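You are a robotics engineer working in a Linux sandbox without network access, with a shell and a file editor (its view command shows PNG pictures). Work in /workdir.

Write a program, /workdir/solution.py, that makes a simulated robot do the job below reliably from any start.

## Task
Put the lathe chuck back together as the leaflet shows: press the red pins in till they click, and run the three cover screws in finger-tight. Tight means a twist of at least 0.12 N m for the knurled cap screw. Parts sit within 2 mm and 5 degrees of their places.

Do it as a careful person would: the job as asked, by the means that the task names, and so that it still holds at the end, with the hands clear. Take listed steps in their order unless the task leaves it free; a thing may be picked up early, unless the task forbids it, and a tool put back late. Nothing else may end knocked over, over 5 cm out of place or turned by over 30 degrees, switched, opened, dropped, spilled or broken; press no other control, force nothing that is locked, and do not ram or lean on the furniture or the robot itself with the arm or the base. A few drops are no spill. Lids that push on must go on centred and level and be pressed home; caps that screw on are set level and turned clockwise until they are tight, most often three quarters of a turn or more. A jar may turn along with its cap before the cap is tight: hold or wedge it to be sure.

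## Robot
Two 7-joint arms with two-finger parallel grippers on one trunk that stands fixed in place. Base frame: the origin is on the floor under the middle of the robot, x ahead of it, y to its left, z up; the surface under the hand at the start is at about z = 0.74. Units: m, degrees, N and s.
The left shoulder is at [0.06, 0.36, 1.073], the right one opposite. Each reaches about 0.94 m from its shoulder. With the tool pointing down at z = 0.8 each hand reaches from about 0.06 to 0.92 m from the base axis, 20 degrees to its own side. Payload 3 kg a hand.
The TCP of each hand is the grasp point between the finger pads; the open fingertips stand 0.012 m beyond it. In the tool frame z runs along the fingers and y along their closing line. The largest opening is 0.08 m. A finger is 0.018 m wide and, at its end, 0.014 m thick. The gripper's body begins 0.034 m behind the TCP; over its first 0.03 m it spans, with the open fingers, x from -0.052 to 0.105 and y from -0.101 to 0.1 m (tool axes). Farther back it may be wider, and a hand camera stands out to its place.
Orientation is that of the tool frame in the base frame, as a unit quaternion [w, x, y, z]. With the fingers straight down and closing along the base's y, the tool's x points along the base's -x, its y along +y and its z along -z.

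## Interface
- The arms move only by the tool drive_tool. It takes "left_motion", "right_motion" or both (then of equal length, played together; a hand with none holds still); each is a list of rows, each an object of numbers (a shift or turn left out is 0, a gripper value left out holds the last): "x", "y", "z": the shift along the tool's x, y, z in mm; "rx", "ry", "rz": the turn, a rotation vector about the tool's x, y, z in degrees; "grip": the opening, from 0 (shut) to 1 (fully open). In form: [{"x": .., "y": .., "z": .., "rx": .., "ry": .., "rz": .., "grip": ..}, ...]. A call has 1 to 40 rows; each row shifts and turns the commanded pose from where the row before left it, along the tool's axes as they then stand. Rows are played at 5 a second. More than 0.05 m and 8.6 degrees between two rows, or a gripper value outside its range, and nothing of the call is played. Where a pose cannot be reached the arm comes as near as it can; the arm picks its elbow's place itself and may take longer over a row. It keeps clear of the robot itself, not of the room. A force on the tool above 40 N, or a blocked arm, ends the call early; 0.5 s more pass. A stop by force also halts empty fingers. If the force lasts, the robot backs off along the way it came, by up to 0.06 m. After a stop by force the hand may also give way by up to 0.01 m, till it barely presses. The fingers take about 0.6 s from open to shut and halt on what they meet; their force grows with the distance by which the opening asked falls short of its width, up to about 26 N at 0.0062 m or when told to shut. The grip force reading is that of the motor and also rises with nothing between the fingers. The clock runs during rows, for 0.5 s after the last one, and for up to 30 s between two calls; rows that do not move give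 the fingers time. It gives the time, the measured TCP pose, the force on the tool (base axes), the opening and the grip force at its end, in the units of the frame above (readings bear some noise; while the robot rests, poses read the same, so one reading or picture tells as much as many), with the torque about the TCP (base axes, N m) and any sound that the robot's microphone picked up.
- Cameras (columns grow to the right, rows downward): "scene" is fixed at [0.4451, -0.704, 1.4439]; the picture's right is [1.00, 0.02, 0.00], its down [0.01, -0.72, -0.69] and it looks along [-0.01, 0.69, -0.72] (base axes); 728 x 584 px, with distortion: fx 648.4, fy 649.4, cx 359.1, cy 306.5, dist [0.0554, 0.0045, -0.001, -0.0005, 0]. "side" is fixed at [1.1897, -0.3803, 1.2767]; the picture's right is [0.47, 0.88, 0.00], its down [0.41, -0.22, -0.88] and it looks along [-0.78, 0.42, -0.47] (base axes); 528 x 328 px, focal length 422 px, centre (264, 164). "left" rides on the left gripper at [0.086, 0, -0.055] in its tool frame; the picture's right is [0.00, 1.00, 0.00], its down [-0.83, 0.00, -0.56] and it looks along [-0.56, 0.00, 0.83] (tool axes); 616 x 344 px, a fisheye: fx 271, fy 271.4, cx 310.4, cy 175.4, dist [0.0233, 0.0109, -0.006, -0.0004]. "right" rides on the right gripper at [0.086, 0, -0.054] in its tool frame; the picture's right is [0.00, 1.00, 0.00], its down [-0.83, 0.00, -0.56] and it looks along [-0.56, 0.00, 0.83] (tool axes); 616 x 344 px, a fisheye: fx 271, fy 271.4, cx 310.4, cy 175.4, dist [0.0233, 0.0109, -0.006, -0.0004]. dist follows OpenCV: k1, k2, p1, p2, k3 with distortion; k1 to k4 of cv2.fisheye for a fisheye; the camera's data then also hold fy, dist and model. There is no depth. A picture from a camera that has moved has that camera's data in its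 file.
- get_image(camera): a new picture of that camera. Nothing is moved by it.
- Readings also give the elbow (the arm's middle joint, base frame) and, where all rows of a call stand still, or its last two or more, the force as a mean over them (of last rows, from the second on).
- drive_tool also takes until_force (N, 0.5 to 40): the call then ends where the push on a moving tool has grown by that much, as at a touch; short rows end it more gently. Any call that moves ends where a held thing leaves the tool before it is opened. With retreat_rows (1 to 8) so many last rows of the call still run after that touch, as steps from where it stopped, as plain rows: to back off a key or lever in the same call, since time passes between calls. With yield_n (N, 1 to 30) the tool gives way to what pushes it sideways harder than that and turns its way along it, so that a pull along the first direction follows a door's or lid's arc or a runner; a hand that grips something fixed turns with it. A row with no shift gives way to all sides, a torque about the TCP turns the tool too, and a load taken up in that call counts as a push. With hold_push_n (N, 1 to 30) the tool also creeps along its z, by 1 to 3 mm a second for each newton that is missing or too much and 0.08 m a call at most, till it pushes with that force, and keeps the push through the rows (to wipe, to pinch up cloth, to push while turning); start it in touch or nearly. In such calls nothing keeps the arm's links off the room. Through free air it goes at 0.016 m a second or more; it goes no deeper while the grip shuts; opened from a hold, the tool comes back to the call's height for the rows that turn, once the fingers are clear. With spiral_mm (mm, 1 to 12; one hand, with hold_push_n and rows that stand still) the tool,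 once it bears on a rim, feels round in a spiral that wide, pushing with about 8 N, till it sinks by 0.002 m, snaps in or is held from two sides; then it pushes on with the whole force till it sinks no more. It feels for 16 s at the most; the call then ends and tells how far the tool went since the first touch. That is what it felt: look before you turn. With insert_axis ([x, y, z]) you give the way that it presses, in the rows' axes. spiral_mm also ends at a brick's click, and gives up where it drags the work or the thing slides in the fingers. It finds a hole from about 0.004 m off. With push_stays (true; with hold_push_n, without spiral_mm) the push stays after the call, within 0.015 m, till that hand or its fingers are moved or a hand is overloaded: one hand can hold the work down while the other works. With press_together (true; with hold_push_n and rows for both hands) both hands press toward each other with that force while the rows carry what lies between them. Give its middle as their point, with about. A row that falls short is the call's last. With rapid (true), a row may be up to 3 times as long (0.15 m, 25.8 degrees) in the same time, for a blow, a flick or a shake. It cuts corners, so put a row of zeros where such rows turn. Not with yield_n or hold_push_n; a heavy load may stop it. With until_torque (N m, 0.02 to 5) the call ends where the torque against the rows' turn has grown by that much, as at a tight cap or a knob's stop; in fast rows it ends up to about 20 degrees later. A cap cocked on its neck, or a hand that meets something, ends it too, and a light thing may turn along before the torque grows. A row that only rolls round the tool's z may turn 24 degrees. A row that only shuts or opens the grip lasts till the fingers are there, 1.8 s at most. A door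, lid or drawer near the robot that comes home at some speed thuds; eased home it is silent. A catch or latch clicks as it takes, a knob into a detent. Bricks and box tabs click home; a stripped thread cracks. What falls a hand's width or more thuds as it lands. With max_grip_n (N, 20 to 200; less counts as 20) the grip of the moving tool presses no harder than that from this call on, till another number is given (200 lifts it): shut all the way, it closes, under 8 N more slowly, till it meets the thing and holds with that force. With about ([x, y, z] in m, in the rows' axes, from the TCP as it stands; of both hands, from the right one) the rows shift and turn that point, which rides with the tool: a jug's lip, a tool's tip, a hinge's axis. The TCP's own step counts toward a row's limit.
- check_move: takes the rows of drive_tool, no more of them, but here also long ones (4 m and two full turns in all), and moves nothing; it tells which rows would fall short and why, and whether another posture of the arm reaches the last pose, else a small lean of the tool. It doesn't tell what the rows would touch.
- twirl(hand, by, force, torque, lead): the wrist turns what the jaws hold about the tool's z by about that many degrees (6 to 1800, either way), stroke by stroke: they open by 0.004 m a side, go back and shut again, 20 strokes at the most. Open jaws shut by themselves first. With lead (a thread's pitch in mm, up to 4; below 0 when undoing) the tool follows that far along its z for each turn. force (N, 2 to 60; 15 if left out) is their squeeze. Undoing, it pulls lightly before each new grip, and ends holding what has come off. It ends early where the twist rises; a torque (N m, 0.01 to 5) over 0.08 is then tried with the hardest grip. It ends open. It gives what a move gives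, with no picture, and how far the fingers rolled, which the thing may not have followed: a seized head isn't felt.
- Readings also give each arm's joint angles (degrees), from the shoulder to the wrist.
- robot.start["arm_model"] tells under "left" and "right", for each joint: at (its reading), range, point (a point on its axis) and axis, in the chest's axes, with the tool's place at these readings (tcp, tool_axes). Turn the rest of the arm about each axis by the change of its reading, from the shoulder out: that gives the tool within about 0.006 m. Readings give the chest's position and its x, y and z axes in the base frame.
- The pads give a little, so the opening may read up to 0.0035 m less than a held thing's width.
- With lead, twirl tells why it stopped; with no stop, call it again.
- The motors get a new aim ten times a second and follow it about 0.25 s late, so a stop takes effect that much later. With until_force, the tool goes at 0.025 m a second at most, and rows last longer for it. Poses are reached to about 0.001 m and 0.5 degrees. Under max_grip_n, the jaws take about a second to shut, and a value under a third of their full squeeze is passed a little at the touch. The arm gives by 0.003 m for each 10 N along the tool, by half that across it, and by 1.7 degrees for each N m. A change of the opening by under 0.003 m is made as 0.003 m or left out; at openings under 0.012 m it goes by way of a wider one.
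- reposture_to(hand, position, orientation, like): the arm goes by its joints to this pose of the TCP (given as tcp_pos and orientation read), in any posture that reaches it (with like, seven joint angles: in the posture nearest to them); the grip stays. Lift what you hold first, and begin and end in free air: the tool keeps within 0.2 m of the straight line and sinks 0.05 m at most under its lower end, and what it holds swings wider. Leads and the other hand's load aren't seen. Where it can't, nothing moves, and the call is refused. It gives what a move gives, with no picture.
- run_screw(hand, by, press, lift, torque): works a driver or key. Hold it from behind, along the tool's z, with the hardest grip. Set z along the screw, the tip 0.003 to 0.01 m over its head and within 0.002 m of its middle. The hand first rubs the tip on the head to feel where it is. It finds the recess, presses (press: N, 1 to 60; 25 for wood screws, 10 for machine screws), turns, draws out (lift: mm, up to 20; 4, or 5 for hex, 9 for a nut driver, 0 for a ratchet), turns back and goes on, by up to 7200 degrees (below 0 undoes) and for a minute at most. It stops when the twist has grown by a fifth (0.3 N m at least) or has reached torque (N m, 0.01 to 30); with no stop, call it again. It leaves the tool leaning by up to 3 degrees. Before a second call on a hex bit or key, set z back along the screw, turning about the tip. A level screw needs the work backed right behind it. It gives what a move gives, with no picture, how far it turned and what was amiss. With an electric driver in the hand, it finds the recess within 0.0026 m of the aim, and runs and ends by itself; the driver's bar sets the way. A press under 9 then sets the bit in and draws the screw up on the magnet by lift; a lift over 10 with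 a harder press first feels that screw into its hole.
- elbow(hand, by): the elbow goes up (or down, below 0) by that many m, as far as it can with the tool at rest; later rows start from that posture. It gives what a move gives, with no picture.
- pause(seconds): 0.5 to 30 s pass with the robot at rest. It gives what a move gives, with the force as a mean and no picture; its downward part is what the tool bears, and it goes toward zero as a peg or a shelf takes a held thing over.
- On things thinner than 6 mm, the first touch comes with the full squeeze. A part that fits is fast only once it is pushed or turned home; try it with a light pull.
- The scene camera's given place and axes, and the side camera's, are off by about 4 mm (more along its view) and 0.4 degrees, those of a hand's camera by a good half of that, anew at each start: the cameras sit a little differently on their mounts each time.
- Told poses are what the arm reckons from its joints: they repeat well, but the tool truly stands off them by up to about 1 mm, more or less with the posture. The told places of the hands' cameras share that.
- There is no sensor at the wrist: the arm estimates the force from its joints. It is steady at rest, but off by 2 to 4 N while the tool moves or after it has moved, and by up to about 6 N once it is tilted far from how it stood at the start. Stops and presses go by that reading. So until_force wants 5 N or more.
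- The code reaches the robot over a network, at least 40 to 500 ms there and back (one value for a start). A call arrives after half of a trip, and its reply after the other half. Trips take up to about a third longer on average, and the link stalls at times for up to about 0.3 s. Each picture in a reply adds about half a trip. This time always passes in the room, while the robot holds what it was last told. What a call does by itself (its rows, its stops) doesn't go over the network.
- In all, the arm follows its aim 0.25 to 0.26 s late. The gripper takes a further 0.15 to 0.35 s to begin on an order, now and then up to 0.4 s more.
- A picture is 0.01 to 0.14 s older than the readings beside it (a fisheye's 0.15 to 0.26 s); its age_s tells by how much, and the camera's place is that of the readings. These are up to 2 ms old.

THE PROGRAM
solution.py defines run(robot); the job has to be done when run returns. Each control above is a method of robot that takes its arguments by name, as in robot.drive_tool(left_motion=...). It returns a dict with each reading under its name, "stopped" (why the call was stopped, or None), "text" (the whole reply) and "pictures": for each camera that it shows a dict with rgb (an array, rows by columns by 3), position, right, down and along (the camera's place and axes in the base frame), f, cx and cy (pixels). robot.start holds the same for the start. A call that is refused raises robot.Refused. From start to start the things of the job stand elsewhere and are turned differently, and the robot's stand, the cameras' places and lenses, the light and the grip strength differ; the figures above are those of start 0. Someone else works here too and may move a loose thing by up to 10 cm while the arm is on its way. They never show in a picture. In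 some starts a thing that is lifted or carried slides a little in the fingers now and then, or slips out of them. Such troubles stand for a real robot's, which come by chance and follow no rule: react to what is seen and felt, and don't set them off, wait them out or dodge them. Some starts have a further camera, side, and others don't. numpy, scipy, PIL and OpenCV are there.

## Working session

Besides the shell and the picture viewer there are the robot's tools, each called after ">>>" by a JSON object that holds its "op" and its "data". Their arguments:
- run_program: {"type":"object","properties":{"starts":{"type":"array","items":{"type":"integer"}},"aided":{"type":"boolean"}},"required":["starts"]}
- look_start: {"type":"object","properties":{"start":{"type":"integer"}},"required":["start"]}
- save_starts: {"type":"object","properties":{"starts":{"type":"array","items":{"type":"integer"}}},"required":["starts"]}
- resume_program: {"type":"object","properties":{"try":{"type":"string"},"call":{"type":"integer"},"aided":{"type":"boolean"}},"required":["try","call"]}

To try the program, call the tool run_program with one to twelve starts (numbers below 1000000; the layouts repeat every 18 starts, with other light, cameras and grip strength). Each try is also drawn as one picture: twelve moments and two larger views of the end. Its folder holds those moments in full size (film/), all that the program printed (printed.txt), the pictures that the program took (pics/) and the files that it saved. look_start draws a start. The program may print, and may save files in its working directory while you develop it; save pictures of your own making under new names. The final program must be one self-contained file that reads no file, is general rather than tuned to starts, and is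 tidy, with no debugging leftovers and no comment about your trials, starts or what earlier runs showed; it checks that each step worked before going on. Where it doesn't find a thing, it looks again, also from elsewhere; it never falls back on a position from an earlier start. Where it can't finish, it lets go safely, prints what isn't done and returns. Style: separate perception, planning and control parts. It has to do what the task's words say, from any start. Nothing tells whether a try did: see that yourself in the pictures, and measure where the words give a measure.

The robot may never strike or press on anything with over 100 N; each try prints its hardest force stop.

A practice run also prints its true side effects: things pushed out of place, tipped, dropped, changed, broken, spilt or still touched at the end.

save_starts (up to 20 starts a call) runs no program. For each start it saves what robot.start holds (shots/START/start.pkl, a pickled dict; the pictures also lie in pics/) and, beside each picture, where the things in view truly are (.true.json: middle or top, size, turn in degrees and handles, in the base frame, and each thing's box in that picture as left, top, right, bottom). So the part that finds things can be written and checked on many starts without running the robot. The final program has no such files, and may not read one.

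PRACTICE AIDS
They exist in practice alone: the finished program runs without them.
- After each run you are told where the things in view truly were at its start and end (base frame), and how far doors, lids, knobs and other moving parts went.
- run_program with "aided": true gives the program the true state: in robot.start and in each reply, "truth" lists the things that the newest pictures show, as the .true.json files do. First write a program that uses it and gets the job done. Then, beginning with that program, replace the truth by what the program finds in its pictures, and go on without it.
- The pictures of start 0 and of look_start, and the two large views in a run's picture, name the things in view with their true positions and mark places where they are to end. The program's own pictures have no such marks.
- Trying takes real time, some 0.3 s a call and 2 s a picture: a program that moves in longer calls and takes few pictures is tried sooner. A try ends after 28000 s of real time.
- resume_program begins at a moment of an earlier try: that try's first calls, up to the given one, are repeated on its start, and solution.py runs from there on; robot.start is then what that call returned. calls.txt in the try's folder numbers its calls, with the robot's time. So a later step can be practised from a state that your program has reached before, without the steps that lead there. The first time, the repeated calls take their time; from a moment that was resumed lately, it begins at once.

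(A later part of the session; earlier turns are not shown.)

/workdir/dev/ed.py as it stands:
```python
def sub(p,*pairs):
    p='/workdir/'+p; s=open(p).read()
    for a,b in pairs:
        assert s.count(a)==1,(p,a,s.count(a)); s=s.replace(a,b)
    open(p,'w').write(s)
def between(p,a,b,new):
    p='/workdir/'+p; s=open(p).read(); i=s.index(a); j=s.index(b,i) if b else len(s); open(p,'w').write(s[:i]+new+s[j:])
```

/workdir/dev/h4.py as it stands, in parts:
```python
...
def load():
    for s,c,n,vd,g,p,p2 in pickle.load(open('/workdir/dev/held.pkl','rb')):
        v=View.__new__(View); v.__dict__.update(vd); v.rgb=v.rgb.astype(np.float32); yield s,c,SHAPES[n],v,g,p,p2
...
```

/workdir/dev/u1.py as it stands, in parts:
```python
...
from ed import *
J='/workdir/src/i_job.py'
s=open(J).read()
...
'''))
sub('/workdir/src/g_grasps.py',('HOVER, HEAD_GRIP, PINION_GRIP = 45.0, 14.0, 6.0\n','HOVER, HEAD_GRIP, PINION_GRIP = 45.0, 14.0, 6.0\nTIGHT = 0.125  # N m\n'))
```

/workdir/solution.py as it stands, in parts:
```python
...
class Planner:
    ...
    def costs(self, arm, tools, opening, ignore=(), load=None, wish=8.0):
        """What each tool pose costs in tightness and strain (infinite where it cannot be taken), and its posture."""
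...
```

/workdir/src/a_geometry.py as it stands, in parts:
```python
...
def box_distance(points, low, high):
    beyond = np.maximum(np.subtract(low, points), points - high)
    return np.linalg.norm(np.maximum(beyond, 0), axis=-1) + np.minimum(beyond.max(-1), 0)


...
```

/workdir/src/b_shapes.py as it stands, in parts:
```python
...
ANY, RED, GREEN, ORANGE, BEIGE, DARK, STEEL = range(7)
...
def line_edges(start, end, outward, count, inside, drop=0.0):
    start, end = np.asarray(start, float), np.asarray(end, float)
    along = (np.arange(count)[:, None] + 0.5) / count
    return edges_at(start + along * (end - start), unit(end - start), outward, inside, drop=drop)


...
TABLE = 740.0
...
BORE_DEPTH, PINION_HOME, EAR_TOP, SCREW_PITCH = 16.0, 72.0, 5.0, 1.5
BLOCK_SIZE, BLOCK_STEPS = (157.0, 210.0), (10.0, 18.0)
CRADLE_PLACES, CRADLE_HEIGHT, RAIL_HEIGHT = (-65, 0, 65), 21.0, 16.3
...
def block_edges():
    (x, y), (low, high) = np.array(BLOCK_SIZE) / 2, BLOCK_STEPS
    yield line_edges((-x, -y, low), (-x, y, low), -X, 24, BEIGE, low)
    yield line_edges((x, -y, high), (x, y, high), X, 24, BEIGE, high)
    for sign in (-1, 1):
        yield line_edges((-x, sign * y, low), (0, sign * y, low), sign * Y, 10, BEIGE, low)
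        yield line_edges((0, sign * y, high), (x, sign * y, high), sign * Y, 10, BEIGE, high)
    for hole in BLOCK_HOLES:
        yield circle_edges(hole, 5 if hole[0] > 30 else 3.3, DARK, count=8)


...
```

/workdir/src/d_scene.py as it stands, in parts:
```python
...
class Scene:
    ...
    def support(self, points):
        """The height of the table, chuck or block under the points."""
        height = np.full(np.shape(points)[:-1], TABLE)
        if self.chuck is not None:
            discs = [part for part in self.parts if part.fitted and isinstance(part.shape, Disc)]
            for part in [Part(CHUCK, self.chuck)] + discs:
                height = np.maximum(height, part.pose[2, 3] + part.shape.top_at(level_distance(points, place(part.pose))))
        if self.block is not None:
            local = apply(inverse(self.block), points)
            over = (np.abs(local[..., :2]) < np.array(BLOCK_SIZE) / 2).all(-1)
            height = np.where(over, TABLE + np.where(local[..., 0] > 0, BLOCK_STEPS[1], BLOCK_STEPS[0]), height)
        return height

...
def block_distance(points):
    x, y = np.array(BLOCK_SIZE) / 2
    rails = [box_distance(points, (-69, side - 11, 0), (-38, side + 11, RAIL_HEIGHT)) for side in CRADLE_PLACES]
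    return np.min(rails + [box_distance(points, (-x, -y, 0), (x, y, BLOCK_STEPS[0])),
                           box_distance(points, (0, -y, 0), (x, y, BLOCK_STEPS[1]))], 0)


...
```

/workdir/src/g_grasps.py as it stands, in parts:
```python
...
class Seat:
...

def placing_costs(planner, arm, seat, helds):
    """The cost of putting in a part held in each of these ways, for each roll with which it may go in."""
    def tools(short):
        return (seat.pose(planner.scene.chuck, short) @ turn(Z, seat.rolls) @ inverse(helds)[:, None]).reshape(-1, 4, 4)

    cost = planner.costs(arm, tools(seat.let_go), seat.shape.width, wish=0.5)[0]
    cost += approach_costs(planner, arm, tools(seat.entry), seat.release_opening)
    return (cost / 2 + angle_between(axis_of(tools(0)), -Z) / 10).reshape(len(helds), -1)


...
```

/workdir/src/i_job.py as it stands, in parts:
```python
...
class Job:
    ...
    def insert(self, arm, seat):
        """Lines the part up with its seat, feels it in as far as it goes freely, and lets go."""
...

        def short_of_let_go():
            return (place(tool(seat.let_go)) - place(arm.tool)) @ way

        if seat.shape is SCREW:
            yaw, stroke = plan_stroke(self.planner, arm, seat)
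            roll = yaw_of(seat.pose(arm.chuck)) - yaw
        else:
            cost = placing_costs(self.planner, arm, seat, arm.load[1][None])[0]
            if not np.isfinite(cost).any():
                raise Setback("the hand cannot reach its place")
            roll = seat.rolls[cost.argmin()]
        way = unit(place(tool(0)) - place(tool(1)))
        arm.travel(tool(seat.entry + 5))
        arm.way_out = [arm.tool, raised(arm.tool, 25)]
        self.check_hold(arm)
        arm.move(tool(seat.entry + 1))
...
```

```bash
cd /workdir; ls shots | head -5; ls shots/0 shots/0/pics 2>/dev/null | head -20; python - <<'E'
import json,glob
f=sorted(glob.glob('shots/*/pics/*scene.true.json'))[0]
d=json.load(open(f))
for t in (d if isinstance(d,list) else d.get('things',d)):
    print(t)
E
cat dev/tail.py; cat dev/build.py
```

```text
0
1
10
11
12
shots/0:
pics
start.pkl

shots/0/pics:
000_left.json
000_left.png
000_left.true.json
000_right.json
000_right.png
000_right.true.json
000_scene.json
000_scene.png
000_scene.true.json
000_side.json
000_side.png
000_side.true.json
{'name': 'scroll gear', 'centre': [0.609, 0.278, 0.752], 'size': [0.099, 0.099, 0.024], 'yaw': 50.0, 'tilt': 0, 'foot_top_z': [0.74, 0.764], 'box': [448, 165, 491, 202]}
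{'name': 'thrust ring', 'centre': [0.364, 0.267, 0.744], 'size': [0.052, 0.052, 0.008], 'yaw': 50.0, 'tilt': 0, 'foot_top_z': [0.74, 0.748], 'box': [313, 175, 342, 196]}
{'name': 'back cover', 'centre': [0.561, 0.497, 0.75], 'size': [0.126, 0.121, 0.02], 'yaw': -104.0, 'tilt': 0, 'foot_top_z': [0.74, 0.76], 'box': [440, 104, 460, 139]}
{'name': 'pinion', 'centre': [0.37, -0.135, 0.761], 'size': [0.018, 0.018, 0.046], 'yaw': -77.0, 'tilt': 90, 'foot_top_z': [0.752, 0.77], 'box': [297, 346, 332, 362]}
{'name': 'pinion', 'centre': [0.384, -0.198, 0.761], 'size': [0.018, 0.018, 0.046], 'yaw': -77.0, 'tilt': 90, 'foot_top_z': [0.752, 0.77], 'box': [304, 383, 342, 400]}
{'name': 'pinion', 'centre': [0.399, -0.262, 0.761], 'size': [0.018, 0.018, 0.046], 'yaw': -77.0, 'tilt': 90, 'foot_top_z': [0.752, 0.77], 'box': [312, 425, 352, 443]}
{'name': 'retaining pin', 'centre': [0.571, -0.294, 0.746], 'size': [0.013, 0.013, 0.021], 'yaw': -95.0, 'tilt': 90, 'foot_top_z': [0.74, 0.753], 'box': [468, 455, 479, 475]}
{'name': 'knurled cap screw', 'centre': [0.669, 0.166, 0.748], 'size': [0.016, 0.016, 0.023], 'yaw': 59.0, 'tilt': 90, 'foot_top_z': [0.74, 0.756], 'box': [498, 217, 510, 230]}
{'name': 'retaining pin', 'centre': [0.684, -0.002, 0.746], 'size': [0.013, 0.013, 0.021], 'yaw': -132.0, 'tilt': 90, 'foot_top_z': [0.74, 0.753], 'box': [524, 287, 536, 299]}
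{'name': 'knurled cap screw', 'centre': [0.357, -0.034, 0.748], 'size': [0.016, 0.016, 0.023], 'yaw': 94.0, 'tilt': 90, 'foot_top_z': [0.74, 0.756], 'box': [306, 297, 317, 314]}
{'name': 'retaining pin', 'centre': [0.64, -0.072, 0.746], 'size': [0.013, 0.013, 0.021], 'yaw': -151.0, 'tilt': 90, 'foot_top_z': [0.74, 0.753], 'box': [499, 322, 514, 333]}
{'name': 'knurled cap screw', 'centre': [0.487, -0.352, 0.748], 'size': [0.016, 0.016, 0.023], 'yaw': 40.0, 'tilt': 90, 'foot_top_z': [0.74, 0.756], 'box': [392, 501, 414, 522]}
{'name': 'parts block', 'centre': [0.427, -0.188, 0.749], 'size': [0.21, 0.157, 0.018], 'yaw': -77.0, 'tilt': 0, 'foot_top_z': [0.74, 0.758], 'box': [286, 320, 437, 475]}
{'name': 'leaflet', 'centre': [0.845, 0.052, 0.873], 'size': [0.42, 0.193, 0.265], 'yaw': -80.0, 'tilt': 0, 'foot_top_z': [0.74, 1.005], 'box': [524, 40, 749, 390]}


# ---- development hooks (not in the final program) ----
import pickle as _pk, time as _time, traceback as _tb
_REC={'views':[],'fits':[]}; _LOG=[]; _DEPTH=[0]; _LINK=[None]
np.set_printoptions(precision=2,suppress=True,linewidth=200)
def log(*a):
    t=_LINK[0].reply.get('time',0) if _LINK[0] else 0
    _LOG.append('%6.1f '%t+' '.join(str(round(float(x),2)) if isinstance(x,(float,np.floating)) else str(x) for x in a))
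def _flush():
    open('log.txt','w').write('\n'.join(_LOG)+'\n'); _pk.dump(_REC,open('rec.pkl','wb'))
_N=[0]
_call=Link.call
def _lcall(self,tool,**kw):
    _LINK[0]=self; _N[0]+=1
    try: r=_call(self,tool,**kw)
    except Setback as e: log('#%d'%_N[0],'REFUSED',tool,kw if tool!='drive_tool' else '',e); raise
    side=kw.get('hand') or ('left' if 'left_motion' in kw else 'right'); rows=kw.get(side+'_motion',[])
    opt={k:v for k,v in kw.items() if k not in ('left_motion','right_motion','hand','position','orientation','like','insert_axis')}
    import re
    extra=[re.sub(r'stopped in row (\d+) \(\w+ hand\): the (force on the tool changed|torque).*',r'STOP\1',l)[:200] for l in r['text'].split('\n') if l and not l.startswith(('left_','right_','time','chest','left joints','right joints','stops so far'))]
    log(' #%d'%_N[0],side[0],'J' if tool!='drive_tool' else 'g' if 'grip' in rows[0] else 'm%d'%len(rows),np.round(1000*np.array(r[side+'_tcp_pos']),1),'F',np.round(r[side+'_force'],1),'w',1000*r[side+'_width'],np.round(r[side+'_joint angles']).astype(int) if tool!='drive_tool' else 'j7 %d'%r[side+'_joint angles'][6],' '.join('%s=%s'%(k[-6:],v) for k,v in opt.items()),' | '.join(extra))
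    return r
Link.call=_lcall
_TRUTH=[None]
def _look(self):
    r=self.link.robot.get_image(camera=self.side); _TRUTH[0]=r.get('truth')
    v=View(r['pictures'][self.side],self.tool,self.mount,self.opening); _REC['views'][-1]['load']=self.load and (self.load[0].name,self.load[1]); return v
Arm.look=_look
_View=View.__init__
def _vinit(self,picture,tool,mount,opening):
    _View(self,picture,tool,mount,opening); _N[0]+=1; self.id=len(_REC['views'])
    _REC['views'].append(dict(call=_N[0],tool=tool,opening=opening,told=np.array([picture[k] for k in ('right','down','along','position')]),truth=_TRUTH[0]))
View.__init__=_vinit
def _wrapfit(fn):
    def f(shape,views,guess,spread,*a,**k):
        _DEPTH[0]+=1
        try: r=fn(shape,views,guess,spread,*a,**k)
        finally: _DEPTH[0]-=1
        if _DEPTH[0]==0:
            g=np.array(guess); one=g if g.ndim==2 else None
            _REC['fits'].append(dict(fn=fn.__name__,shape=shape.name,views=[(v.id,v.tool,v.mount,v.opening) for v in views],guess=g,spread=spread,a=a,k=k,pose=r.pose,score=r.score))
            log('FIT%d'%(len(_REC['fits'])-1),shape.name,'pics',[_REC['views'][v.id]['call'] for v in views],'at',place(r.pose),'axis',axis_of(r.pose),'score',r.score,'moved' if one is not None else '',difference(one,r.pose) if one is not None else '')
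        return r
    return f
fit_shape=_wrapfit(fit_shape); best_fit=_wrapfit(best_fit)
_sb=Setback.__init__
def _sbinit(self,*a): _sb(self,*a); log('SETBACK',*a)
Setback.__init__=_sbinit
_run=run
def run(robot):
    t=_time.process_time()
    try: _run(robot)
    except Exception: log(_tb.format_exc()); print(_tb.format_exc()[-900:])
    finally:
        _flush(); print('cpu %.0f'%(_time.process_time()-t),'calls',_N[0],'pics',len(_REC['views']))
import sys,glob
mode=sys.argv[1] if len(sys.argv)>1 else 'debug'
src=''.join(open(f).read() for f in sorted(glob.glob('/workdir/src/*.py'))).rstrip()+'\n'
if mode not in ('debug','final'): src+='\n\n'+open(f'/workdir/dev/{mode}.py').read()
if mode!='final': src+=open('/workdir/dev/tail.py').read()
compile(src,'solution.py','exec'); open('/workdir/solution.py','w').write(src); print(mode,src.count('\n'),'lines')
```

```bash
cd /workdir; python - <<'E'
import sys; sys.path.insert(0,'/workdir/dev')
from ed import sub
sub('src/b_shapes.py',
 ("BLOCK_SIZE, BLOCK_STEPS = (157.0, 210.0), (10.0, 18.0)","BLOCK_SIZE, BLOCK_STEPS, BLOCK_RISER = (157.0, 210.0), (10.0, 18.0), -7.5"),
 ("yield line_edges((-x, sign * y, low), (0, sign * y, low), sign * Y, 10, BEIGE, low)","yield line_edges((-x, sign * y, low), (BLOCK_RISER, sign * y, low), sign * Y, 10, BEIGE, low)"),
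 ("yield line_edges((0, sign * y, high), (x, sign * y, high), sign * Y, 10, BEIGE, high)","yield line_edges((BLOCK_RISER, sign * y, high), (x, sign * y, high), sign * Y, 10, BEIGE, high)"))
sub('src/d_scene.py',
 ("height = np.where(over, TABLE + np.where(local[..., 0] > 0, BLOCK_STEPS[1], BLOCK_STEPS[0]), height)",
  "height = np.where(over, TABLE + np.where(local[..., 0] > BLOCK_RISER, *BLOCK_STEPS[::-1]), height)"),
 ("box_distance(points, (0, -y, 0), (x, y, BLOCK_STEPS[1]))","box_distance(points, (BLOCK_RISER, -y, 0), (x, y, BLOCK_STEPS[1]))"))
E
python - <<'E'
import json,glob,collections
c=collections.Counter()
for f in sorted(glob.glob('/workdir/shots/*/pics/*scene.true.json')):
    d=json.load(open(f))
    for t in d:
        if t['name']=='parts block': c[tuple(t['size'])]+=1
print(c)
E
grep -n "" runs/022_start1800/log.txt | grep -n -i "setback" | head; cat dev/lg.sh; cat dev/p2.py
```

```text
64:64: 129.8 SETBACK the hand cannot reach its place
457:457: 609.9 SETBACK it is not where it was seen
#!/bin/bash
# lg.sh run from_time to_time : compact log (skips bulk single fits)
awk -v a=$2 -v b=$3 '{t=substr($0,1,6)+0} t>=a && t<=b' runs/$1/log.txt | awk '/FIT[0-9]+ .* moved \[/ {n++; last=$0; next} {if(n){ if(n<=2) print last; else print "   ..." n " fits"; n=0} print}' | cut -c1-${4:-190}
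from mock import *
def travel(a,goal):
    st=J.planner.route(a,goal,[]); put(a,goal,a.opening); N.append(sum(j is not None for _,j in st))
for s in map(int,sys.argv[1:]):
    J=job(s,int(os.environ.get('SEED',0))); P=J.planner; sc=J.scene; out=[]; t00=time.time()
    for seat in J.seats:
        t0=time.time(); N=[]; msg=''; part=sc.easiest(seat.shape)
        try:
            for a in J.arms: a.load=None; put(a,downward(vector(400,470*a.sign,1050),180))
            arm=J.left if part.centre[1]>(150 if seat.shape in (PIN,SCREW) else 0) else J.right
            for k in range(4):
                V=[]
                for _ in range(2):
                    put(arm,arm.tool,80); t=P.viewpoints(arm,part.centre,V,(190,240) if isinstance(part.shape,Disc) else (140,180,230),[part])[0]; travel(arm,t); V.append(namedtuple('V','pose')(t@arm.mount))
                g=plan_grasp(P,[arm,arm.other],part,seat)
                if g.arm is not arm: msg+='!'; travel(arm,downward(vector(400,470*arm.sign,1050),180)); arm=g.arm
                put(arm,arm.tool,g.opening); travel(arm,raised(g.tool,HOVER)); put(arm,raised(g.tool,HOVER),g.width or 18); arm.load=part.shape,inverse(g.tool)@part.pose; sc.parts.remove(part)
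                msg+=arm.side[0]+("" if g.width else "?")+('' if abs(angle_between(axis_of(g.tool),-Z))<1 else '%d'%angle_between(axis_of(g.tool),-Z))
                if g.direct: break
                t=plan_set_down(P,arm); travel(arm,raised(t,HOVER)); part=Part(part.shape,t@arm.load[1]); msg+='v%d'%(90-angle_between(axis_of(part.pose),Z)); part.pose=lying(vector(*apply(part.pose,part.shape.head*Z)[:2],TABLE+part.shape.radius),yaw_of(part.pose,2))@shift(z=-part.shape.head) if isinstance(part.shape,Rod) else part.pose; arm.load=None; sc.parts.append(part)
            else: raise Setback('never direct')
            if seat.shape in (PIN,SCREW):
                offer,take=plan_meeting(P,arm,place(seat.pose(sc.chuck))); travel(arm,offer); tk=arm.other; put(tk,tk.tool,24); T=offer@arm.load[1]@take; travel(tk,T@shift(z=-70)); put(tk,T,15)
                tk.load=seat.shape,shift(z=HEAD_GRIP); arm.load=None; put(arm,offer@shift(z=-50),22); travel(arm,downward(vector(400,470*arm.sign,1050),180)); arm=tk
            if seat.shape is SCREW:
                yaw,stroke=plan_stroke(P,arm,seat); roll=yaw_of(seat.pose(arm.chuck))-yaw; msg+='s%d'%stroke
            else:
                c=placing_costs(P,arm,seat,arm.load[1][None])[0]
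                if not np.isfinite(c).any(): raise Setback('no placing')
                roll=seat.rolls[c.argmin()]
            T=seat.pose(arm.chuck,seat.entry+5)@turn(Z,roll)@inverse(arm.load[1]); travel(arm,T)
            if seat.shape is SCREW and abs(wrap(yaw_of(T)-yaw))>1: msg+='YAW%d'%wrap(yaw_of(T)-yaw)
            put(arm,raised(T,25),seat.release_opening); arm.load=None; sc.parts.append(Part(seat.shape,seat.pose(sc.chuck),True)); travel(arm,downward(vector(400,470*arm.sign,1050),180))
        except Setback as e:
            msg+=' [%s %s at %s]'%(seat.angle,e,np.round(part.centre))
            if part in sc.parts: sc.parts.remove(part)
        out.append(msg+('*' if N and max(N)>1 else ''))
    print(s,' '.join(out),'t%.0f'%(time.time()-t00),flush=True)Traceback (most recent call last):
  File "<stdin>", line 6, in <module>
TypeError: string indices must be integers, not 'str'
```

```bash
cd /workdir; dev/lg.sh 022_start1800 60 140 200; cat runs/022_start1800/printed.txt | head
```

```text
  60.8  #27 l J [610.1 277.7 814. ] F [-0.7  0.4  2.6] w 72.0 [  8  26   0 125   0  29  70]  
  60.8 FIT12 scroll gear pics [28] at [609.96 278.3  741.22] axis [-0.   -0.01  1.  ] score 0.39 moved [-0.24  0.46 -0.66  0.57 -0.3   0.  ]
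  63.8  #29 l m9 [610.  278.  778.5] F [-1.8 -0.1 -0.5] w 72.0 j7 70 _force=10 
  65.8  #30 l m6 [610.  277.9 769.5] F [ 0.9 -0.7  1.5] w 72.0 j7 70 _force=8 
  67.7  #31 l g [609.9 278.  769.4] F [ 0.  -0.5  3.1] w 51.8 j7 69  
  69.2  #32 l m4 [610.7 277.7 813.8] F [-0.4  0.6 -6.5] w 51.5 j7 69  
  72.9  #33 l J [520.1  99.6 907.4] F [-1.2 -0.8 -6.2] w 51.5 [ 15  11  14 131  -4  38 -27]  
  74.5  #34 l m4 [520.7 100.3 857. ] F [-0.1 -0.2 -6.5] w 51.5 j7 -25  
   ...6 fits
  76.2  #36 l m2 [520.3  99.7 854. ] F [ 0.2 -1.5 -7.2] w 51.5 j7 -25  
  77.5  #37 l m2 [520.3  99.8 851. ] F [ 0.4 -0.7 -5. ] w 51.5 j7 -24  
  82.6  #38 l m22 [520.4 100.1 803.2] F [ 0.1  1.5 -0.5] w 51.5 j7 -22 _force=8 
  84.7  #39 l g [520.1 100.3 803.1] F [ 0.1 -0.3 -1.2] w 58.6 j7 -22  
  86.6  #40 l m5 [520.5  99.6 854.7] F [ 0.1 -1.  -2.2] w 58.6 j7 -24  
  88.0  #41 l m3 [520.6  99.8 882.2] F [ 0.6  1.2 -1.8] w 58.6 j7 -25  
  89.4  #42 l g [520.6  99.8 882.1] F [ 0.8  0.7 -1.6] w 79.7 j7 -26  
  91.2  #43 l J [395.6 248.1 839.1] F [0.2 0.5 0.4] w 79.7 [ 14  12   6 141  -7  61  -3]  
  96.8  #45 l J [423.8 269.9 827.7] F [1.  0.3 0.3] w 79.7 [   6   10    6  146    5   46 -172]  
  96.8 FIT19 thrust ring pics [44, 46] at [365.01 266.43 741.64] axis [-0.    0.01  1.  ] score 0.53  
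 106.2  #47 l J [ 399.9  470.2 1049.7] F [-2.  -0.5 -0.2] w 79.7 [ -8 -33 -10 154  -6  59 -13]  
 109.5  #48 r J [364.7 242.  849.7] F [ 1.  -0.4 -0.3] w 80.0 [ 44  40  22  97 -20  46 -15]  
 113.2  #50 r J [389.7 266.8 849.8] F [ 0.6 -0.8  1.7] w 80.0 [  44   46   23   87  -21   51 -106]  
 113.2 FIT20 thrust ring pics [49, 51] at [363.   267.61 740.37] axis [ 0.01 -0.    1.  ] score 0.56  
 116.9  #52 r g [389.8 266.6 849.8] F [ 0.4 -0.8  1.7] w 72.0 j7 -106  
 121.1  #53 r J [362.6 268.2 798.8] F [-0.2 -1.7  0. ] w 72.0 [ 47  49  20  90 -22  45  26]  
 121.1 FIT21 thrust ring pics [54] at [363.04 267.27 740.56] axis [-0. -0.  1.] score 0.54 moved [ 0.01 -0.35  0.2   0.09 -0.27 -0.  ]
 123.9  #55 r m8 [363.4 267.8 764.5] F [-0.7 -0.3  0.3] w 72.0 j7 26 _force=10 
 126.1  #56 r m7 [363.3 266.9 753. ] F [ 0.  -2.7 -0.3] w 72.0 j7 27 _force=8 
 128.0  #57 r g [363.  267.  753.2] F [-0.2 -2.1  0.6] w 51.2 j7 26  
 129.8  #58 r m5 [362.8 267.6 798.7] F [ 1.1 -0.2 -1.4] w 51.2 j7 26  
 129.8 SETBACK the hand cannot reach its place
 132.2  #59 r m4 [362.6 267.9 848.8] F [ 1.7 -1.6 -2.7] w 51.2 j7 25  
 135.0  #60 r J [ 573.  -215.6  848.2] F [ 0.  -0.6 -1.1] w 51.2 [ 10  20   5 129   1  33  44]  
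 137.2  #61 r m3 [ 571.5 -219.3  798.7] F [-0.1  0.2  0.7] w 51.2 j7 44  
Setback with the thrust ring: the hand cannot reach its place.
Setback with the red pin: it is not where it was seen.
The chuck is together: the pins are pressed home and the screws are tight.
cpu 125 calls 646 pics 92
```

```bash
cd /workdir; python - <<'E'
import sys; sys.path.insert(0,'/workdir/dev')
from ed import sub
sub('src/g_grasps.py',
 ('''def placing_costs(planner, arm, seat, helds):
    """The cost of putting in a part held in each of these ways, for each roll with which it may go in."""''',
  '''def placing_costs(planner, arm, seat, helds, slack=0.0):
    """The cost of putting in a part held in each of these ways, for each roll with which it may go in,
    if the fingers may end short by `slack`."""'''),
 ("cost = planner.costs(arm, tools(seat.let_go), seat.shape.width, wish=0.5)[0]","cost = planner.costs(arm, tools(seat.let_go + slack), seat.shape.width, wish=0.5)[0]"))
sub('src/i_job.py',("cost = placing_costs(self.planner, arm, seat, arm.load[1][None])[0]","cost = placing_costs(self.planner, arm, seat, arm.load[1][None], slack=1.5)[0]"))
E
python dev/build.py debug; cp solution.py dev/solution_028.py
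```

```text
debug 2026 lines
```

>>> {"op": "run_program", "data": {"starts": [3602,3604,3608,3610]}}

```text
start 3602: the program ran to its end; ended at 5325 s after 3159 calls; force stops 1, the hardest at 40 N; side effects: none; picture: runs/028_start3602/film.png
truly, at the start (base frame, m): scroll gear middle [0.607, 0.175, 0.752], turned -33.0 degrees; thrust ring middle [0.468, 0.189, 0.744], turned -67.0 degrees; back cover middle [0.508, 0.328, 0.75], turned 92.0 degrees; pinion middle [0.542, -0.162, 0.761], turned -86.0 degrees; pinion middle [0.546, -0.227, 0.761], turned -86.0 degrees; pinion middle [0.551, -0.292, 0.761], turned -86.0 degrees; retaining pin middle [0.378, 0.043, 0.746], turned -8.0 degrees; knurled cap screw middle [0.334, 0.118, 0.748], turned 76.0 degrees; retaining pin middle [0.366, -0.103, 0.746], turned -86.0 degrees; knurled cap screw middle [0.361, -0.012, 0.748], turned -131.0 degrees; retaining pin middle [0.357, -0.298, 0.746], turned -129.0 degrees; knurled cap screw middle [0.421, -0.198, 0.748], turned -36.0 degrees; parts block middle [0.59, -0.224, 0.749], turned -86.0 degrees; leaflet middle [0.808, 0.155, 0.873], turned -86.0 degrees
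truly, at the end (base frame, m): scroll gear middle [0.52, 0.05, 0.786], turned -64.0 degrees; thrust ring middle [0.52, 0.05, 0.802], turned 172.0 degrees; back cover middle [0.524, 0.057, 0.817], turned 150.0 degrees; pinion middle [0.569, 0.05, 0.794], turned 90.0 degrees; pinion middle [0.495, 0.093, 0.794], turned -149.0 degrees; pinion middle [0.495, 0.008, 0.794], turned -30.0 degrees; retaining pin middle [0.58, 0.05, 0.81], turned -53.0 degrees; knurled cap screw middle [0.46, 0.05, 0.813], turned -55.0 degrees; retaining pin middle [0.49, 0.102, 0.81], turned 150.0 degrees; knurled cap screw middle [0.55, 0.102, 0.813], turned -55.0 degrees; retaining pin middle [0.49, -0.002, 0.81], turned -39.0 degrees; knurled cap screw middle [0.55, -0.002, 0.813], turned -73.0 degrees; parts block middle [0.59, -0.224, 0.749], turned -86.0 degrees
Setback with the screw: it does not get tight.
Setback with the screw: it does not get tight.
Setback with the screw: it does not get tight.
Setback with the screw: it does not get tight.
Setback with the screw: it does not get tight.
Setback with the screw: it does not get tight.
Setback with the screw: it does not get tight.
Setback with the screw: it does not get tight.
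Setback with the screw: it does not get tight.
Setback with the screw: it does not get tight.
Setback with the screw: it does not get tight.
Not done: the screw at 300 degrees round the chuck.
cpu 100 calls 3159 pics 70

start 3604: the program ran to its end; ended at 1400 s after 597 calls; force stops 2, the hardest at 43 N; side effects: none; picture: runs/028_start3604/film.png
truly, at the start (base frame, m): scroll gear middle [0.475, 0.141, 0.752], turned -11.0 degrees; thrust ring middle [0.39, -0.046, 0.744], turned -42.0 degrees; back cover middle [0.701, 0.335, 0.75], turned -33.0 degrees; pinion middle [0.52, -0.19, 0.761], turned -91.0 degrees; pinion middle [0.519, -0.255, 0.761], turned -91.0 degrees; pinion middle [0.518, -0.32, 0.761], turned -91.0 degrees; retaining pin middle [0.68, -0.283, 0.746], turned -80.0 degrees; knurled cap screw middle [0.382, -0.191, 0.748], turned 141.0 degrees; retaining pin middle [0.469, -0.087, 0.746], turned 176.0 degrees; knurled cap screw middle [0.776, -0.301, 0.748], turned -125.0 degrees; retaining pin middle [0.503, -0.402, 0.746], turned -103.0 degrees; knurled cap screw middle [0.723, -0.382, 0.748], turned -119.0 degrees; parts block middle [0.563, -0.256, 0.749], turned -91.0 degrees; leaflet middle [0.836, -0.014, 0.873], turned -92.0 degrees
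truly, at the end (base frame, m): scroll gear middle [0.57, 0.0, 0.786], turned 173.0 degrees; thrust ring middle [0.57, 0.0, 0.802], turned 82.0 degrees; back cover middle [0.562, 0.0, 0.817], turned -94.0 degrees; pinion middle [0.619, 0.0, 0.794], turned 90.0 degrees; pinion middle [0.545, 0.043, 0.794], turned -150.0 degrees; pinion middle [0.546, -0.042, 0.794], turned -30.0 degrees; retaining pin middle [0.54, 0.052, 0.81], turned 120.0 degrees; knurled cap screw middle [0.382, -0.191, 0.748], turned 141.0 degrees; retaining pin middle [0.63, 0.0, 0.81], turned 92.0 degrees; knurled cap screw middle [0.776, -0.301, 0.748], turned -125.0 degrees; retaining pin middle [0.54, -0.052, 0.81], turned -123.0 degrees; knurled cap screw middle [0.723, -0.382, 0.748], turned -119.0 degrees; parts block middle [0.563, -0.256, 0.749], turned -91.0 degrees
Setback with the cover: it does not lie in its place.
Setback with the cover: no hand can get at the cover.
Setback with the cover: no hand can get at the cover.
Setback with the cover: no hand can get at the cover.
Setback with the cover: no hand can get at the cover.
Setback with the cover: no hand can get at the cover.
Setback with the cover: no hand can get at the cover.
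Setback with the cover: no hand can get at the cover.
Setback with the cover: no hand can get at the cover.
Setback with the cover: no hand can get at the cover.
Setback with the cover: no hand can get at the cover.
Not done: the cover at 60 degrees round the chuck.
Not done: the screw at 60 degrees round the chuck.
Not done: the screw at 180 degrees round the chuck.
Not done: the screw at 300 degrees round the chuck.
cpu 297 calls 597 pics 166

start 3608: the program ran to its end; ended at 5986 s after 3102 calls; force stops 1, the hardest at 40 N; side effects: none; picture: runs/028_start3608/film.png
truly, at the start (base frame, m): scroll gear middle [0.488, 0.28, 0.752], turned 111.0 degrees; thrust ring middle [0.294, 0.288, 0.744], turned -18.0 degrees; back cover middle [0.396, 0.469, 0.75], turned -69.0 degrees; pinion middle [0.42, -0.122, 0.761], turned -90.0 degrees; pinion middle [0.42, -0.187, 0.761], turned -90.0 degrees; pinion middle [0.42, -0.252, 0.761], turned -90.0 degrees; retaining pin middle [0.327, 0.023, 0.746], turned -71.0 degrees; knurled cap screw middle [0.593, -0.115, 0.748], turned -149.0 degrees; retaining pin middle [0.584, -0.071, 0.746], turned 150.0 degrees; knurled cap screw middle [0.47, -0.033, 0.748], turned -127.0 degrees; retaining pin middle [0.333, 0.116, 0.746], turned -140.0 degrees; knurled cap screw middle [0.618, -0.194, 0.748], turned 91.0 degrees; parts block middle [0.464, -0.187, 0.749], turned -90.0 degrees; leaflet middle [0.768, 0.17, 0.873], turned -89.0 degrees; cutting fluid bottle middle [1.035, -0.21, 0.961], turned 90.0 degrees
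truly, at the end (base frame, m): scroll gear middle [0.47, 0.1, 0.786], turned 78.0 degrees; thrust ring middle [0.47, 0.1, 0.802], turned -12.0 degrees; back cover middle [0.474, 0.093, 0.817], turned 30.0 degrees; pinion middle [0.445, 0.143, 0.794], turned -150.0 degrees; pinion middle [0.445, 0.057, 0.794], turned -30.0 degrees; pinion middle [0.519, 0.1, 0.794], turned 90.0 degrees; retaining pin middle [0.44, 0.048, 0.81], turned 160.0 degrees; knurled cap screw middle [0.5, 0.048, 0.813], turned -81.0 degrees; retaining pin middle [0.53, 0.1, 0.81], turned -147.0 degrees; knurled cap screw middle [0.41, 0.1, 0.813], turned -53.0 degrees; retaining pin middle [0.44, 0.152, 0.81], turned 93.0 degrees; knurled cap screw middle [0.5, 0.152, 0.813], turned -49.0 degrees; parts block middle [0.464, -0.187, 0.749], turned -90.0 degrees
truly, parts that move: spray bottle trigger turns from 0 (shut) to 20 (open) degrees: -0 at the start, -0 to -0 on the way, -0 at the end
Setback with the cover: it has been moved.
Setback with the screw: it does not get tight.
Setback with the screw: it does not get tight.
Setback with the screw: it does not get tight.
Setback with the screw: it does not get tight.
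Setback with the screw: it does not get tight.
Setback with the screw: it does not get tight.
Setback with the screw: it does not get tight.
Setback with the screw: it does not get tight.
Setback with the screw: it does not get tight.
Setback with the screw: it does not get tight.
Setback with the screw: it does not get tight.
Not done: the screw at 180 degrees round the chuck.
cpu 107 calls 3102 pics 78

start 3610: the program ran to its end; ended at 1321 s after 740 calls; force stops 2, the hardest at 60 N; side effects: none; picture: runs/028_start3610/film.png
truly, at the start (base frame, m): scroll gear middle [0.387, 0.12, 0.752], turned -92.0 degrees; thrust ring middle [0.421, 0.297, 0.744], turned -72.0 degrees; back cover middle [0.583, 0.177, 0.75], turned 48.0 degrees; pinion middle [0.5, -0.205, 0.761], turned -90.0 degrees; pinion middle [0.5, -0.27, 0.761], turned -90.0 degrees; pinion middle [0.5, -0.335, 0.761], turned -90.0 degrees; retaining pin middle [0.81, -0.277, 0.746], turned 101.0 degrees; knurled cap screw middle [0.526, -0.422, 0.748], turned 36.0 degrees; retaining pin middle [0.375, 0.029, 0.746], turned -119.0 degrees; knurled cap screw middle [0.47, -0.127, 0.748], turned -122.0 degrees; retaining pin middle [0.415, -0.276, 0.746], turned -154.0 degrees; knurled cap screw middle [0.64, -0.107, 0.748], turned 59.0 degrees; parts block middle [0.543, -0.27, 0.749], turned -90.0 degrees; leaflet middle [0.818, -0.011, 0.873], turned -81.0 degrees
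truly, at the end (base frame, m): scroll gear middle [0.52, 0.0, 0.786], turned 58.0 degrees; thrust ring middle [0.52, 0.0, 0.802], turned -72.0 degrees; back cover middle [0.512, 0.0, 0.817], turned -90.0 degrees; pinion middle [0.495, 0.043, 0.794], turned -150.0 degrees; pinion middle [0.495, -0.043, 0.794], turned -30.0 degrees; pinion middle [0.569, 0.0, 0.794], turned 90.0 degrees; retaining pin middle [0.58, 0.0, 0.81], turned -78.0 degrees; knurled cap screw middle [0.55, 0.052, 0.813], turned -80.0 degrees; retaining pin middle [0.49, 0.052, 0.81], turned -68.0 degrees; knurled cap screw middle [0.46, 0.0, 0.813], turned -70.0 degrees; retaining pin middle [0.49, -0.052, 0.81], turned -119.0 degrees; knurled cap screw middle [0.55, -0.052, 0.813], turned -91.0 degrees; parts block middle [0.543, -0.27, 0.749], turned -90.0 degrees
The chuck is together: the pins are pressed home and the screws are tight.
cpu 104 calls 740 pics 77
```

```bash
cd /workdir; for r in 028_start3602 028_start3608 028_start3610; do echo $r; grep -E "NOTE (twist|height)|SETBACK" runs/$r/log.txt | awk '{ if($3=="twist") printf "%s ", $4; else if ($3=="height") printf "\n[%s h%s] ", $1,$4; else printf "\n%s", $0}' | tail -n +7 | head -24 | cut -c1-150; echo; done
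```

```text
028_start3602
[544.4 h-0.2] 
[663.4 h4.79] 
[733.0 h-0.31] 0.08 0.12 0.11 0.1 0.11 0.02 0.12 0.09 0.05 0.14 0.08 
[825.9 h-0.4] 0.07 0.04 0.06 0.13 0.13 
[938.0 h4.5] 
[992.7 h-0.31] 0.1 0.09 0.11 0.09 0.08 0.12 0.09 -0.01 0.11 0.13 0.04 
[1092.1 h-0.54] 0.1 0.1 0.11 0.07 0.13 0.11 0.1 0.11 0.11 0.1 0.21 
[1243.0 h4.4] 
[1296.6 h-0.6] 0.07 0.1 0.06 0.06 0.07 0.06 0.03 0.07 0.03 0.08 0.04 
[1390.4 h-0.31] 0.02 0.01 0.06 0.03 0.07 0.06 0.06 0.07 0.08 0.06 0.01 
[1479.4 h-0.34] 0.01 0.05 0.08 0.08 -0.02 0.1 0.1 0.08 0.09 0.12 0.01 
1560.3 SETBACK it does not get tight
[1576.3 h-0.3] 0.04 0.08 0.04 0.05 0.07 0.11 0.1 0.01 0.11 0.09 0.03 
[1665.8 h-0.39] 0.09 0.0 0.06 0.02 0.1 0.07 0.07 0.05 0.06 0.06 0.08 
[1758.9 h-0.4] 0.05 0.1 0.03 0.06 0.06 0.06 0.03 0.06 0.07 0.06 0.03 
[1848.0 h-0.5] 0.01 0.11 0.05 0.05 0.02 0.01 0.1 0.0 0.02 0.06 0.02 
1932.1 SETBACK it does not get tight
[1949.4 h-0.4] 0.06 0.01 -0.04 0.05 0.03 0.04 0.03 0.03 0.05 0.0 0.06 
[2039.8 h-0.49] 0.03 0.0 0.06 0.03 0.02 -0.02 0.04 0.05 0.02 0.03 -0.02 
[2127.7 h-0.63] 0.04 0.09 -0.01 -0.01 -0.01 0.04 -0.05 0.03 0.04 0.05 0.05 
[2222.7 h-0.3] 0.05 -0.03 -0.06 0.03 0.04 0.04 -0.01 0.02 -0.03 0.02 0.03 
2307.1 SETBACK it does not get tight
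[2325.7 h-0.5] 0.06 0.0 -0.02 -0.03 0.03 0.02 0.11 0.0 0.03 0.07 0.08 
[2417.1 h-0.4] -0.06 0.03 -0.02 -0.1 0.02 -0.03 0.01 0.02 0.09 0.12 -0.03 

028_start3608
[612.1 h0.34] 
 632.2 SETBACK it has been moved
[800.6 h5.33] 
[868.1 h-0.17] 0.11 0.11 0.06 0.05 0.09 0.12 0.13 0.13 
[1024.2 h4.62] 
[1099.4 h-0.48] 0.05 0.08 0.05 0.07 0.06 0.02 0.0 0.02 0.02 0.01 0.04 
[1206.5 h0.02] 0.02 0.04 0.04 0.08 0.03 -0.02 0.04 0.06 -0.09 0.03 -0.06 
[1312.9 h-0.17] 0.03 -0.01 0.01 -0.01 0.0 -0.01 0.01 -0.01 0.01 0.01 -0.02 
1413.4 SETBACK it does not get tight
[1433.1 h-0.18] -0.04 0.02 -0.01 0.02 -0.01 0.0 0.04 0.03 0.07 0.04 -0.05 
[1536.1 h-0.3] 0.02 0.02 0.05 0.04 0.02 0.05 -0.02 0.01 0.05 -0.05 0.02 
[1637.0 h-0.09] 0.03 -0.01 0.01 -0.06 0.04 0.04 0.03 -0.02 0.02 0.03 -0.01 
[1741.6 h-0.08] -0.11 0.04 0.0 0.05 0.01 0.0 -0.03 -0.04 -0.03 0.01 -0.05 
1839.8 SETBACK it does not get tight
[1858.8 h-0.19] -0.06 -0.05 -0.04 0.03 0.03 0.02 0.05 0.04 0.04 0.01 -0.03 
[1961.0 h-0.08] 0.05 0.03 0.02 -0.05 -0.02 -0.04 0.02 -0.02 0.02 0.01 0.04 
[2068.7 h-0.09] -0.04 -0.05 0.02 0.04 -0.04 0.03 -0.05 0.05 -0.02 0.04 0.04 
[2173.2 h-0.0] 0.03 0.02 -0.02 0.03 -0.01 0.04 0.06 0.02 0.01 0.06 0.0 
2263.7 SETBACK it does not get tight
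[2283.3 h0.01] -0.01 0.05 0.04 0.0 0.0 0.04 0.02 0.02 0.04 -0.02 -0.01 
[2393.4 h-0.29] -0.05 0.03 0.0 0.05 0.01 0.03 -0.02 0.03 -0.04 0.05 0.02 
[2501.6 h-0.08] -0.01 -0.01 0.04 0.05 0.03 0.04 -0.05 0.02 0.03 0.05 -0.01 
[2604.9 h-0.28] 0.05 0.02 -0.02 -0.01 -0.02 -0.01 0.04 0.01 0.03 -0.03 -0.02 
2705.1 SETBACK it does not get tight

028_start3610
[458.4 h-0.32] 
[570.8 h5.19] 
[582.0 h-0.02] 
[709.2 h4.98] 
[769.3 h0.09] 0.14 0.18 
[898.4 h4.78] 
[964.3 h-0.31] 0.01 0.01 0.02 0.08 0.04 0.08 0.05 0.07 0.08 0.03 0.11 
[1057.7 h-0.33] 0.03 0.06 0.06 0.16 0.13 
[1203.6 h4.75] 
[1264.6 h-0.21] 0.11 -0.03 0.09 0.12 0.13 0.15 
```

```bash
cd /workdir; grep -n -E "NOTE cover|SETBACK" runs/028_start3604/log.txt | head -5; grep -E "NOTE cover" runs/02[28]*/log.txt | cut -c1-120
```

```text
599: 638.5 NOTE cover [-0.02 -0.62 -0.47  0.39  0.09 -4.36]
600: 638.5 SETBACK it does not lie in its place
613: 673.2 SETBACK no hand can get at the cover
625: 710.2 SETBACK no hand can get at the cover
645: 774.5 SETBACK no hand can get at the cover
runs/022_start1800/log.txt: 770.2 NOTE cover [-0.36 -0.6   0.6   0.15 -0.12 -0.88]
runs/022_start1801/log.txt: 636.1 NOTE cover [-0.36 -0.68 -0.67  0.07  0.06  0.33]
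runs/022_start1803/log.txt: 757.2 NOTE cover [-0.31 -0.   -0.1  -0.08  0.13  0.31]
runs/022_start1805/log.txt: 689.6 NOTE cover [ 0.49 -0.01 -0.18  0.23  0.05 -0.01]
runs/022_start1806/log.txt: 658.3 NOTE cover [ 0.03  0.41 -0.21  0.06  0.02 -0.75]
runs/022_start1807/log.txt: 938.8 NOTE cover [ 0.09 -0.33  0.41 -0.08  0.1  -0.4 ]
runs/022_start1809/log.txt: 656.0 NOTE cover [ 0.44 -0.42 -0.38  0.08  0.03  0.26]
runs/022_start1811/log.txt: 749.2 NOTE cover [ 0.18  0.14 -0.99  0.41 -0.04  0.39]
runs/022_start1812/log.txt:1044.5 NOTE cover [ 0.64  0.32 -0.52 -0.01 -1.16 -0.63]
runs/022_start1815/log.txt: 583.1 NOTE cover [ 0.12  0.32 -0.24  0.07 -0.36 -0.15]
runs/022_start1816/log.txt: 767.3 NOTE cover [-0.61  0.2  -0.48 -0.06  0.02  0.28]
runs/022_start1817/log.txt: 720.5 NOTE cover [ 0.37  0.13 -0.38  0.08 -0.06  0.12]
runs/028_start3602/log.txt: 586.4 NOTE cover [-0.09  0.26 -0.38  0.18  0.12 -0.21]
runs/028_start3604/log.txt: 638.5 NOTE cover [-0.02 -0.62 -0.47  0.39  0.09 -4.36]
runs/028_start3608/log.txt: 714.6 NOTE cover [ 0.6  -0.25 -0.11  0.06 -0.01 -0.19]
runs/028_start3610/log.txt: 628.4 NOTE cover [-0.2  -0.35 -0.41  0.06 -0.21  0.02]
```

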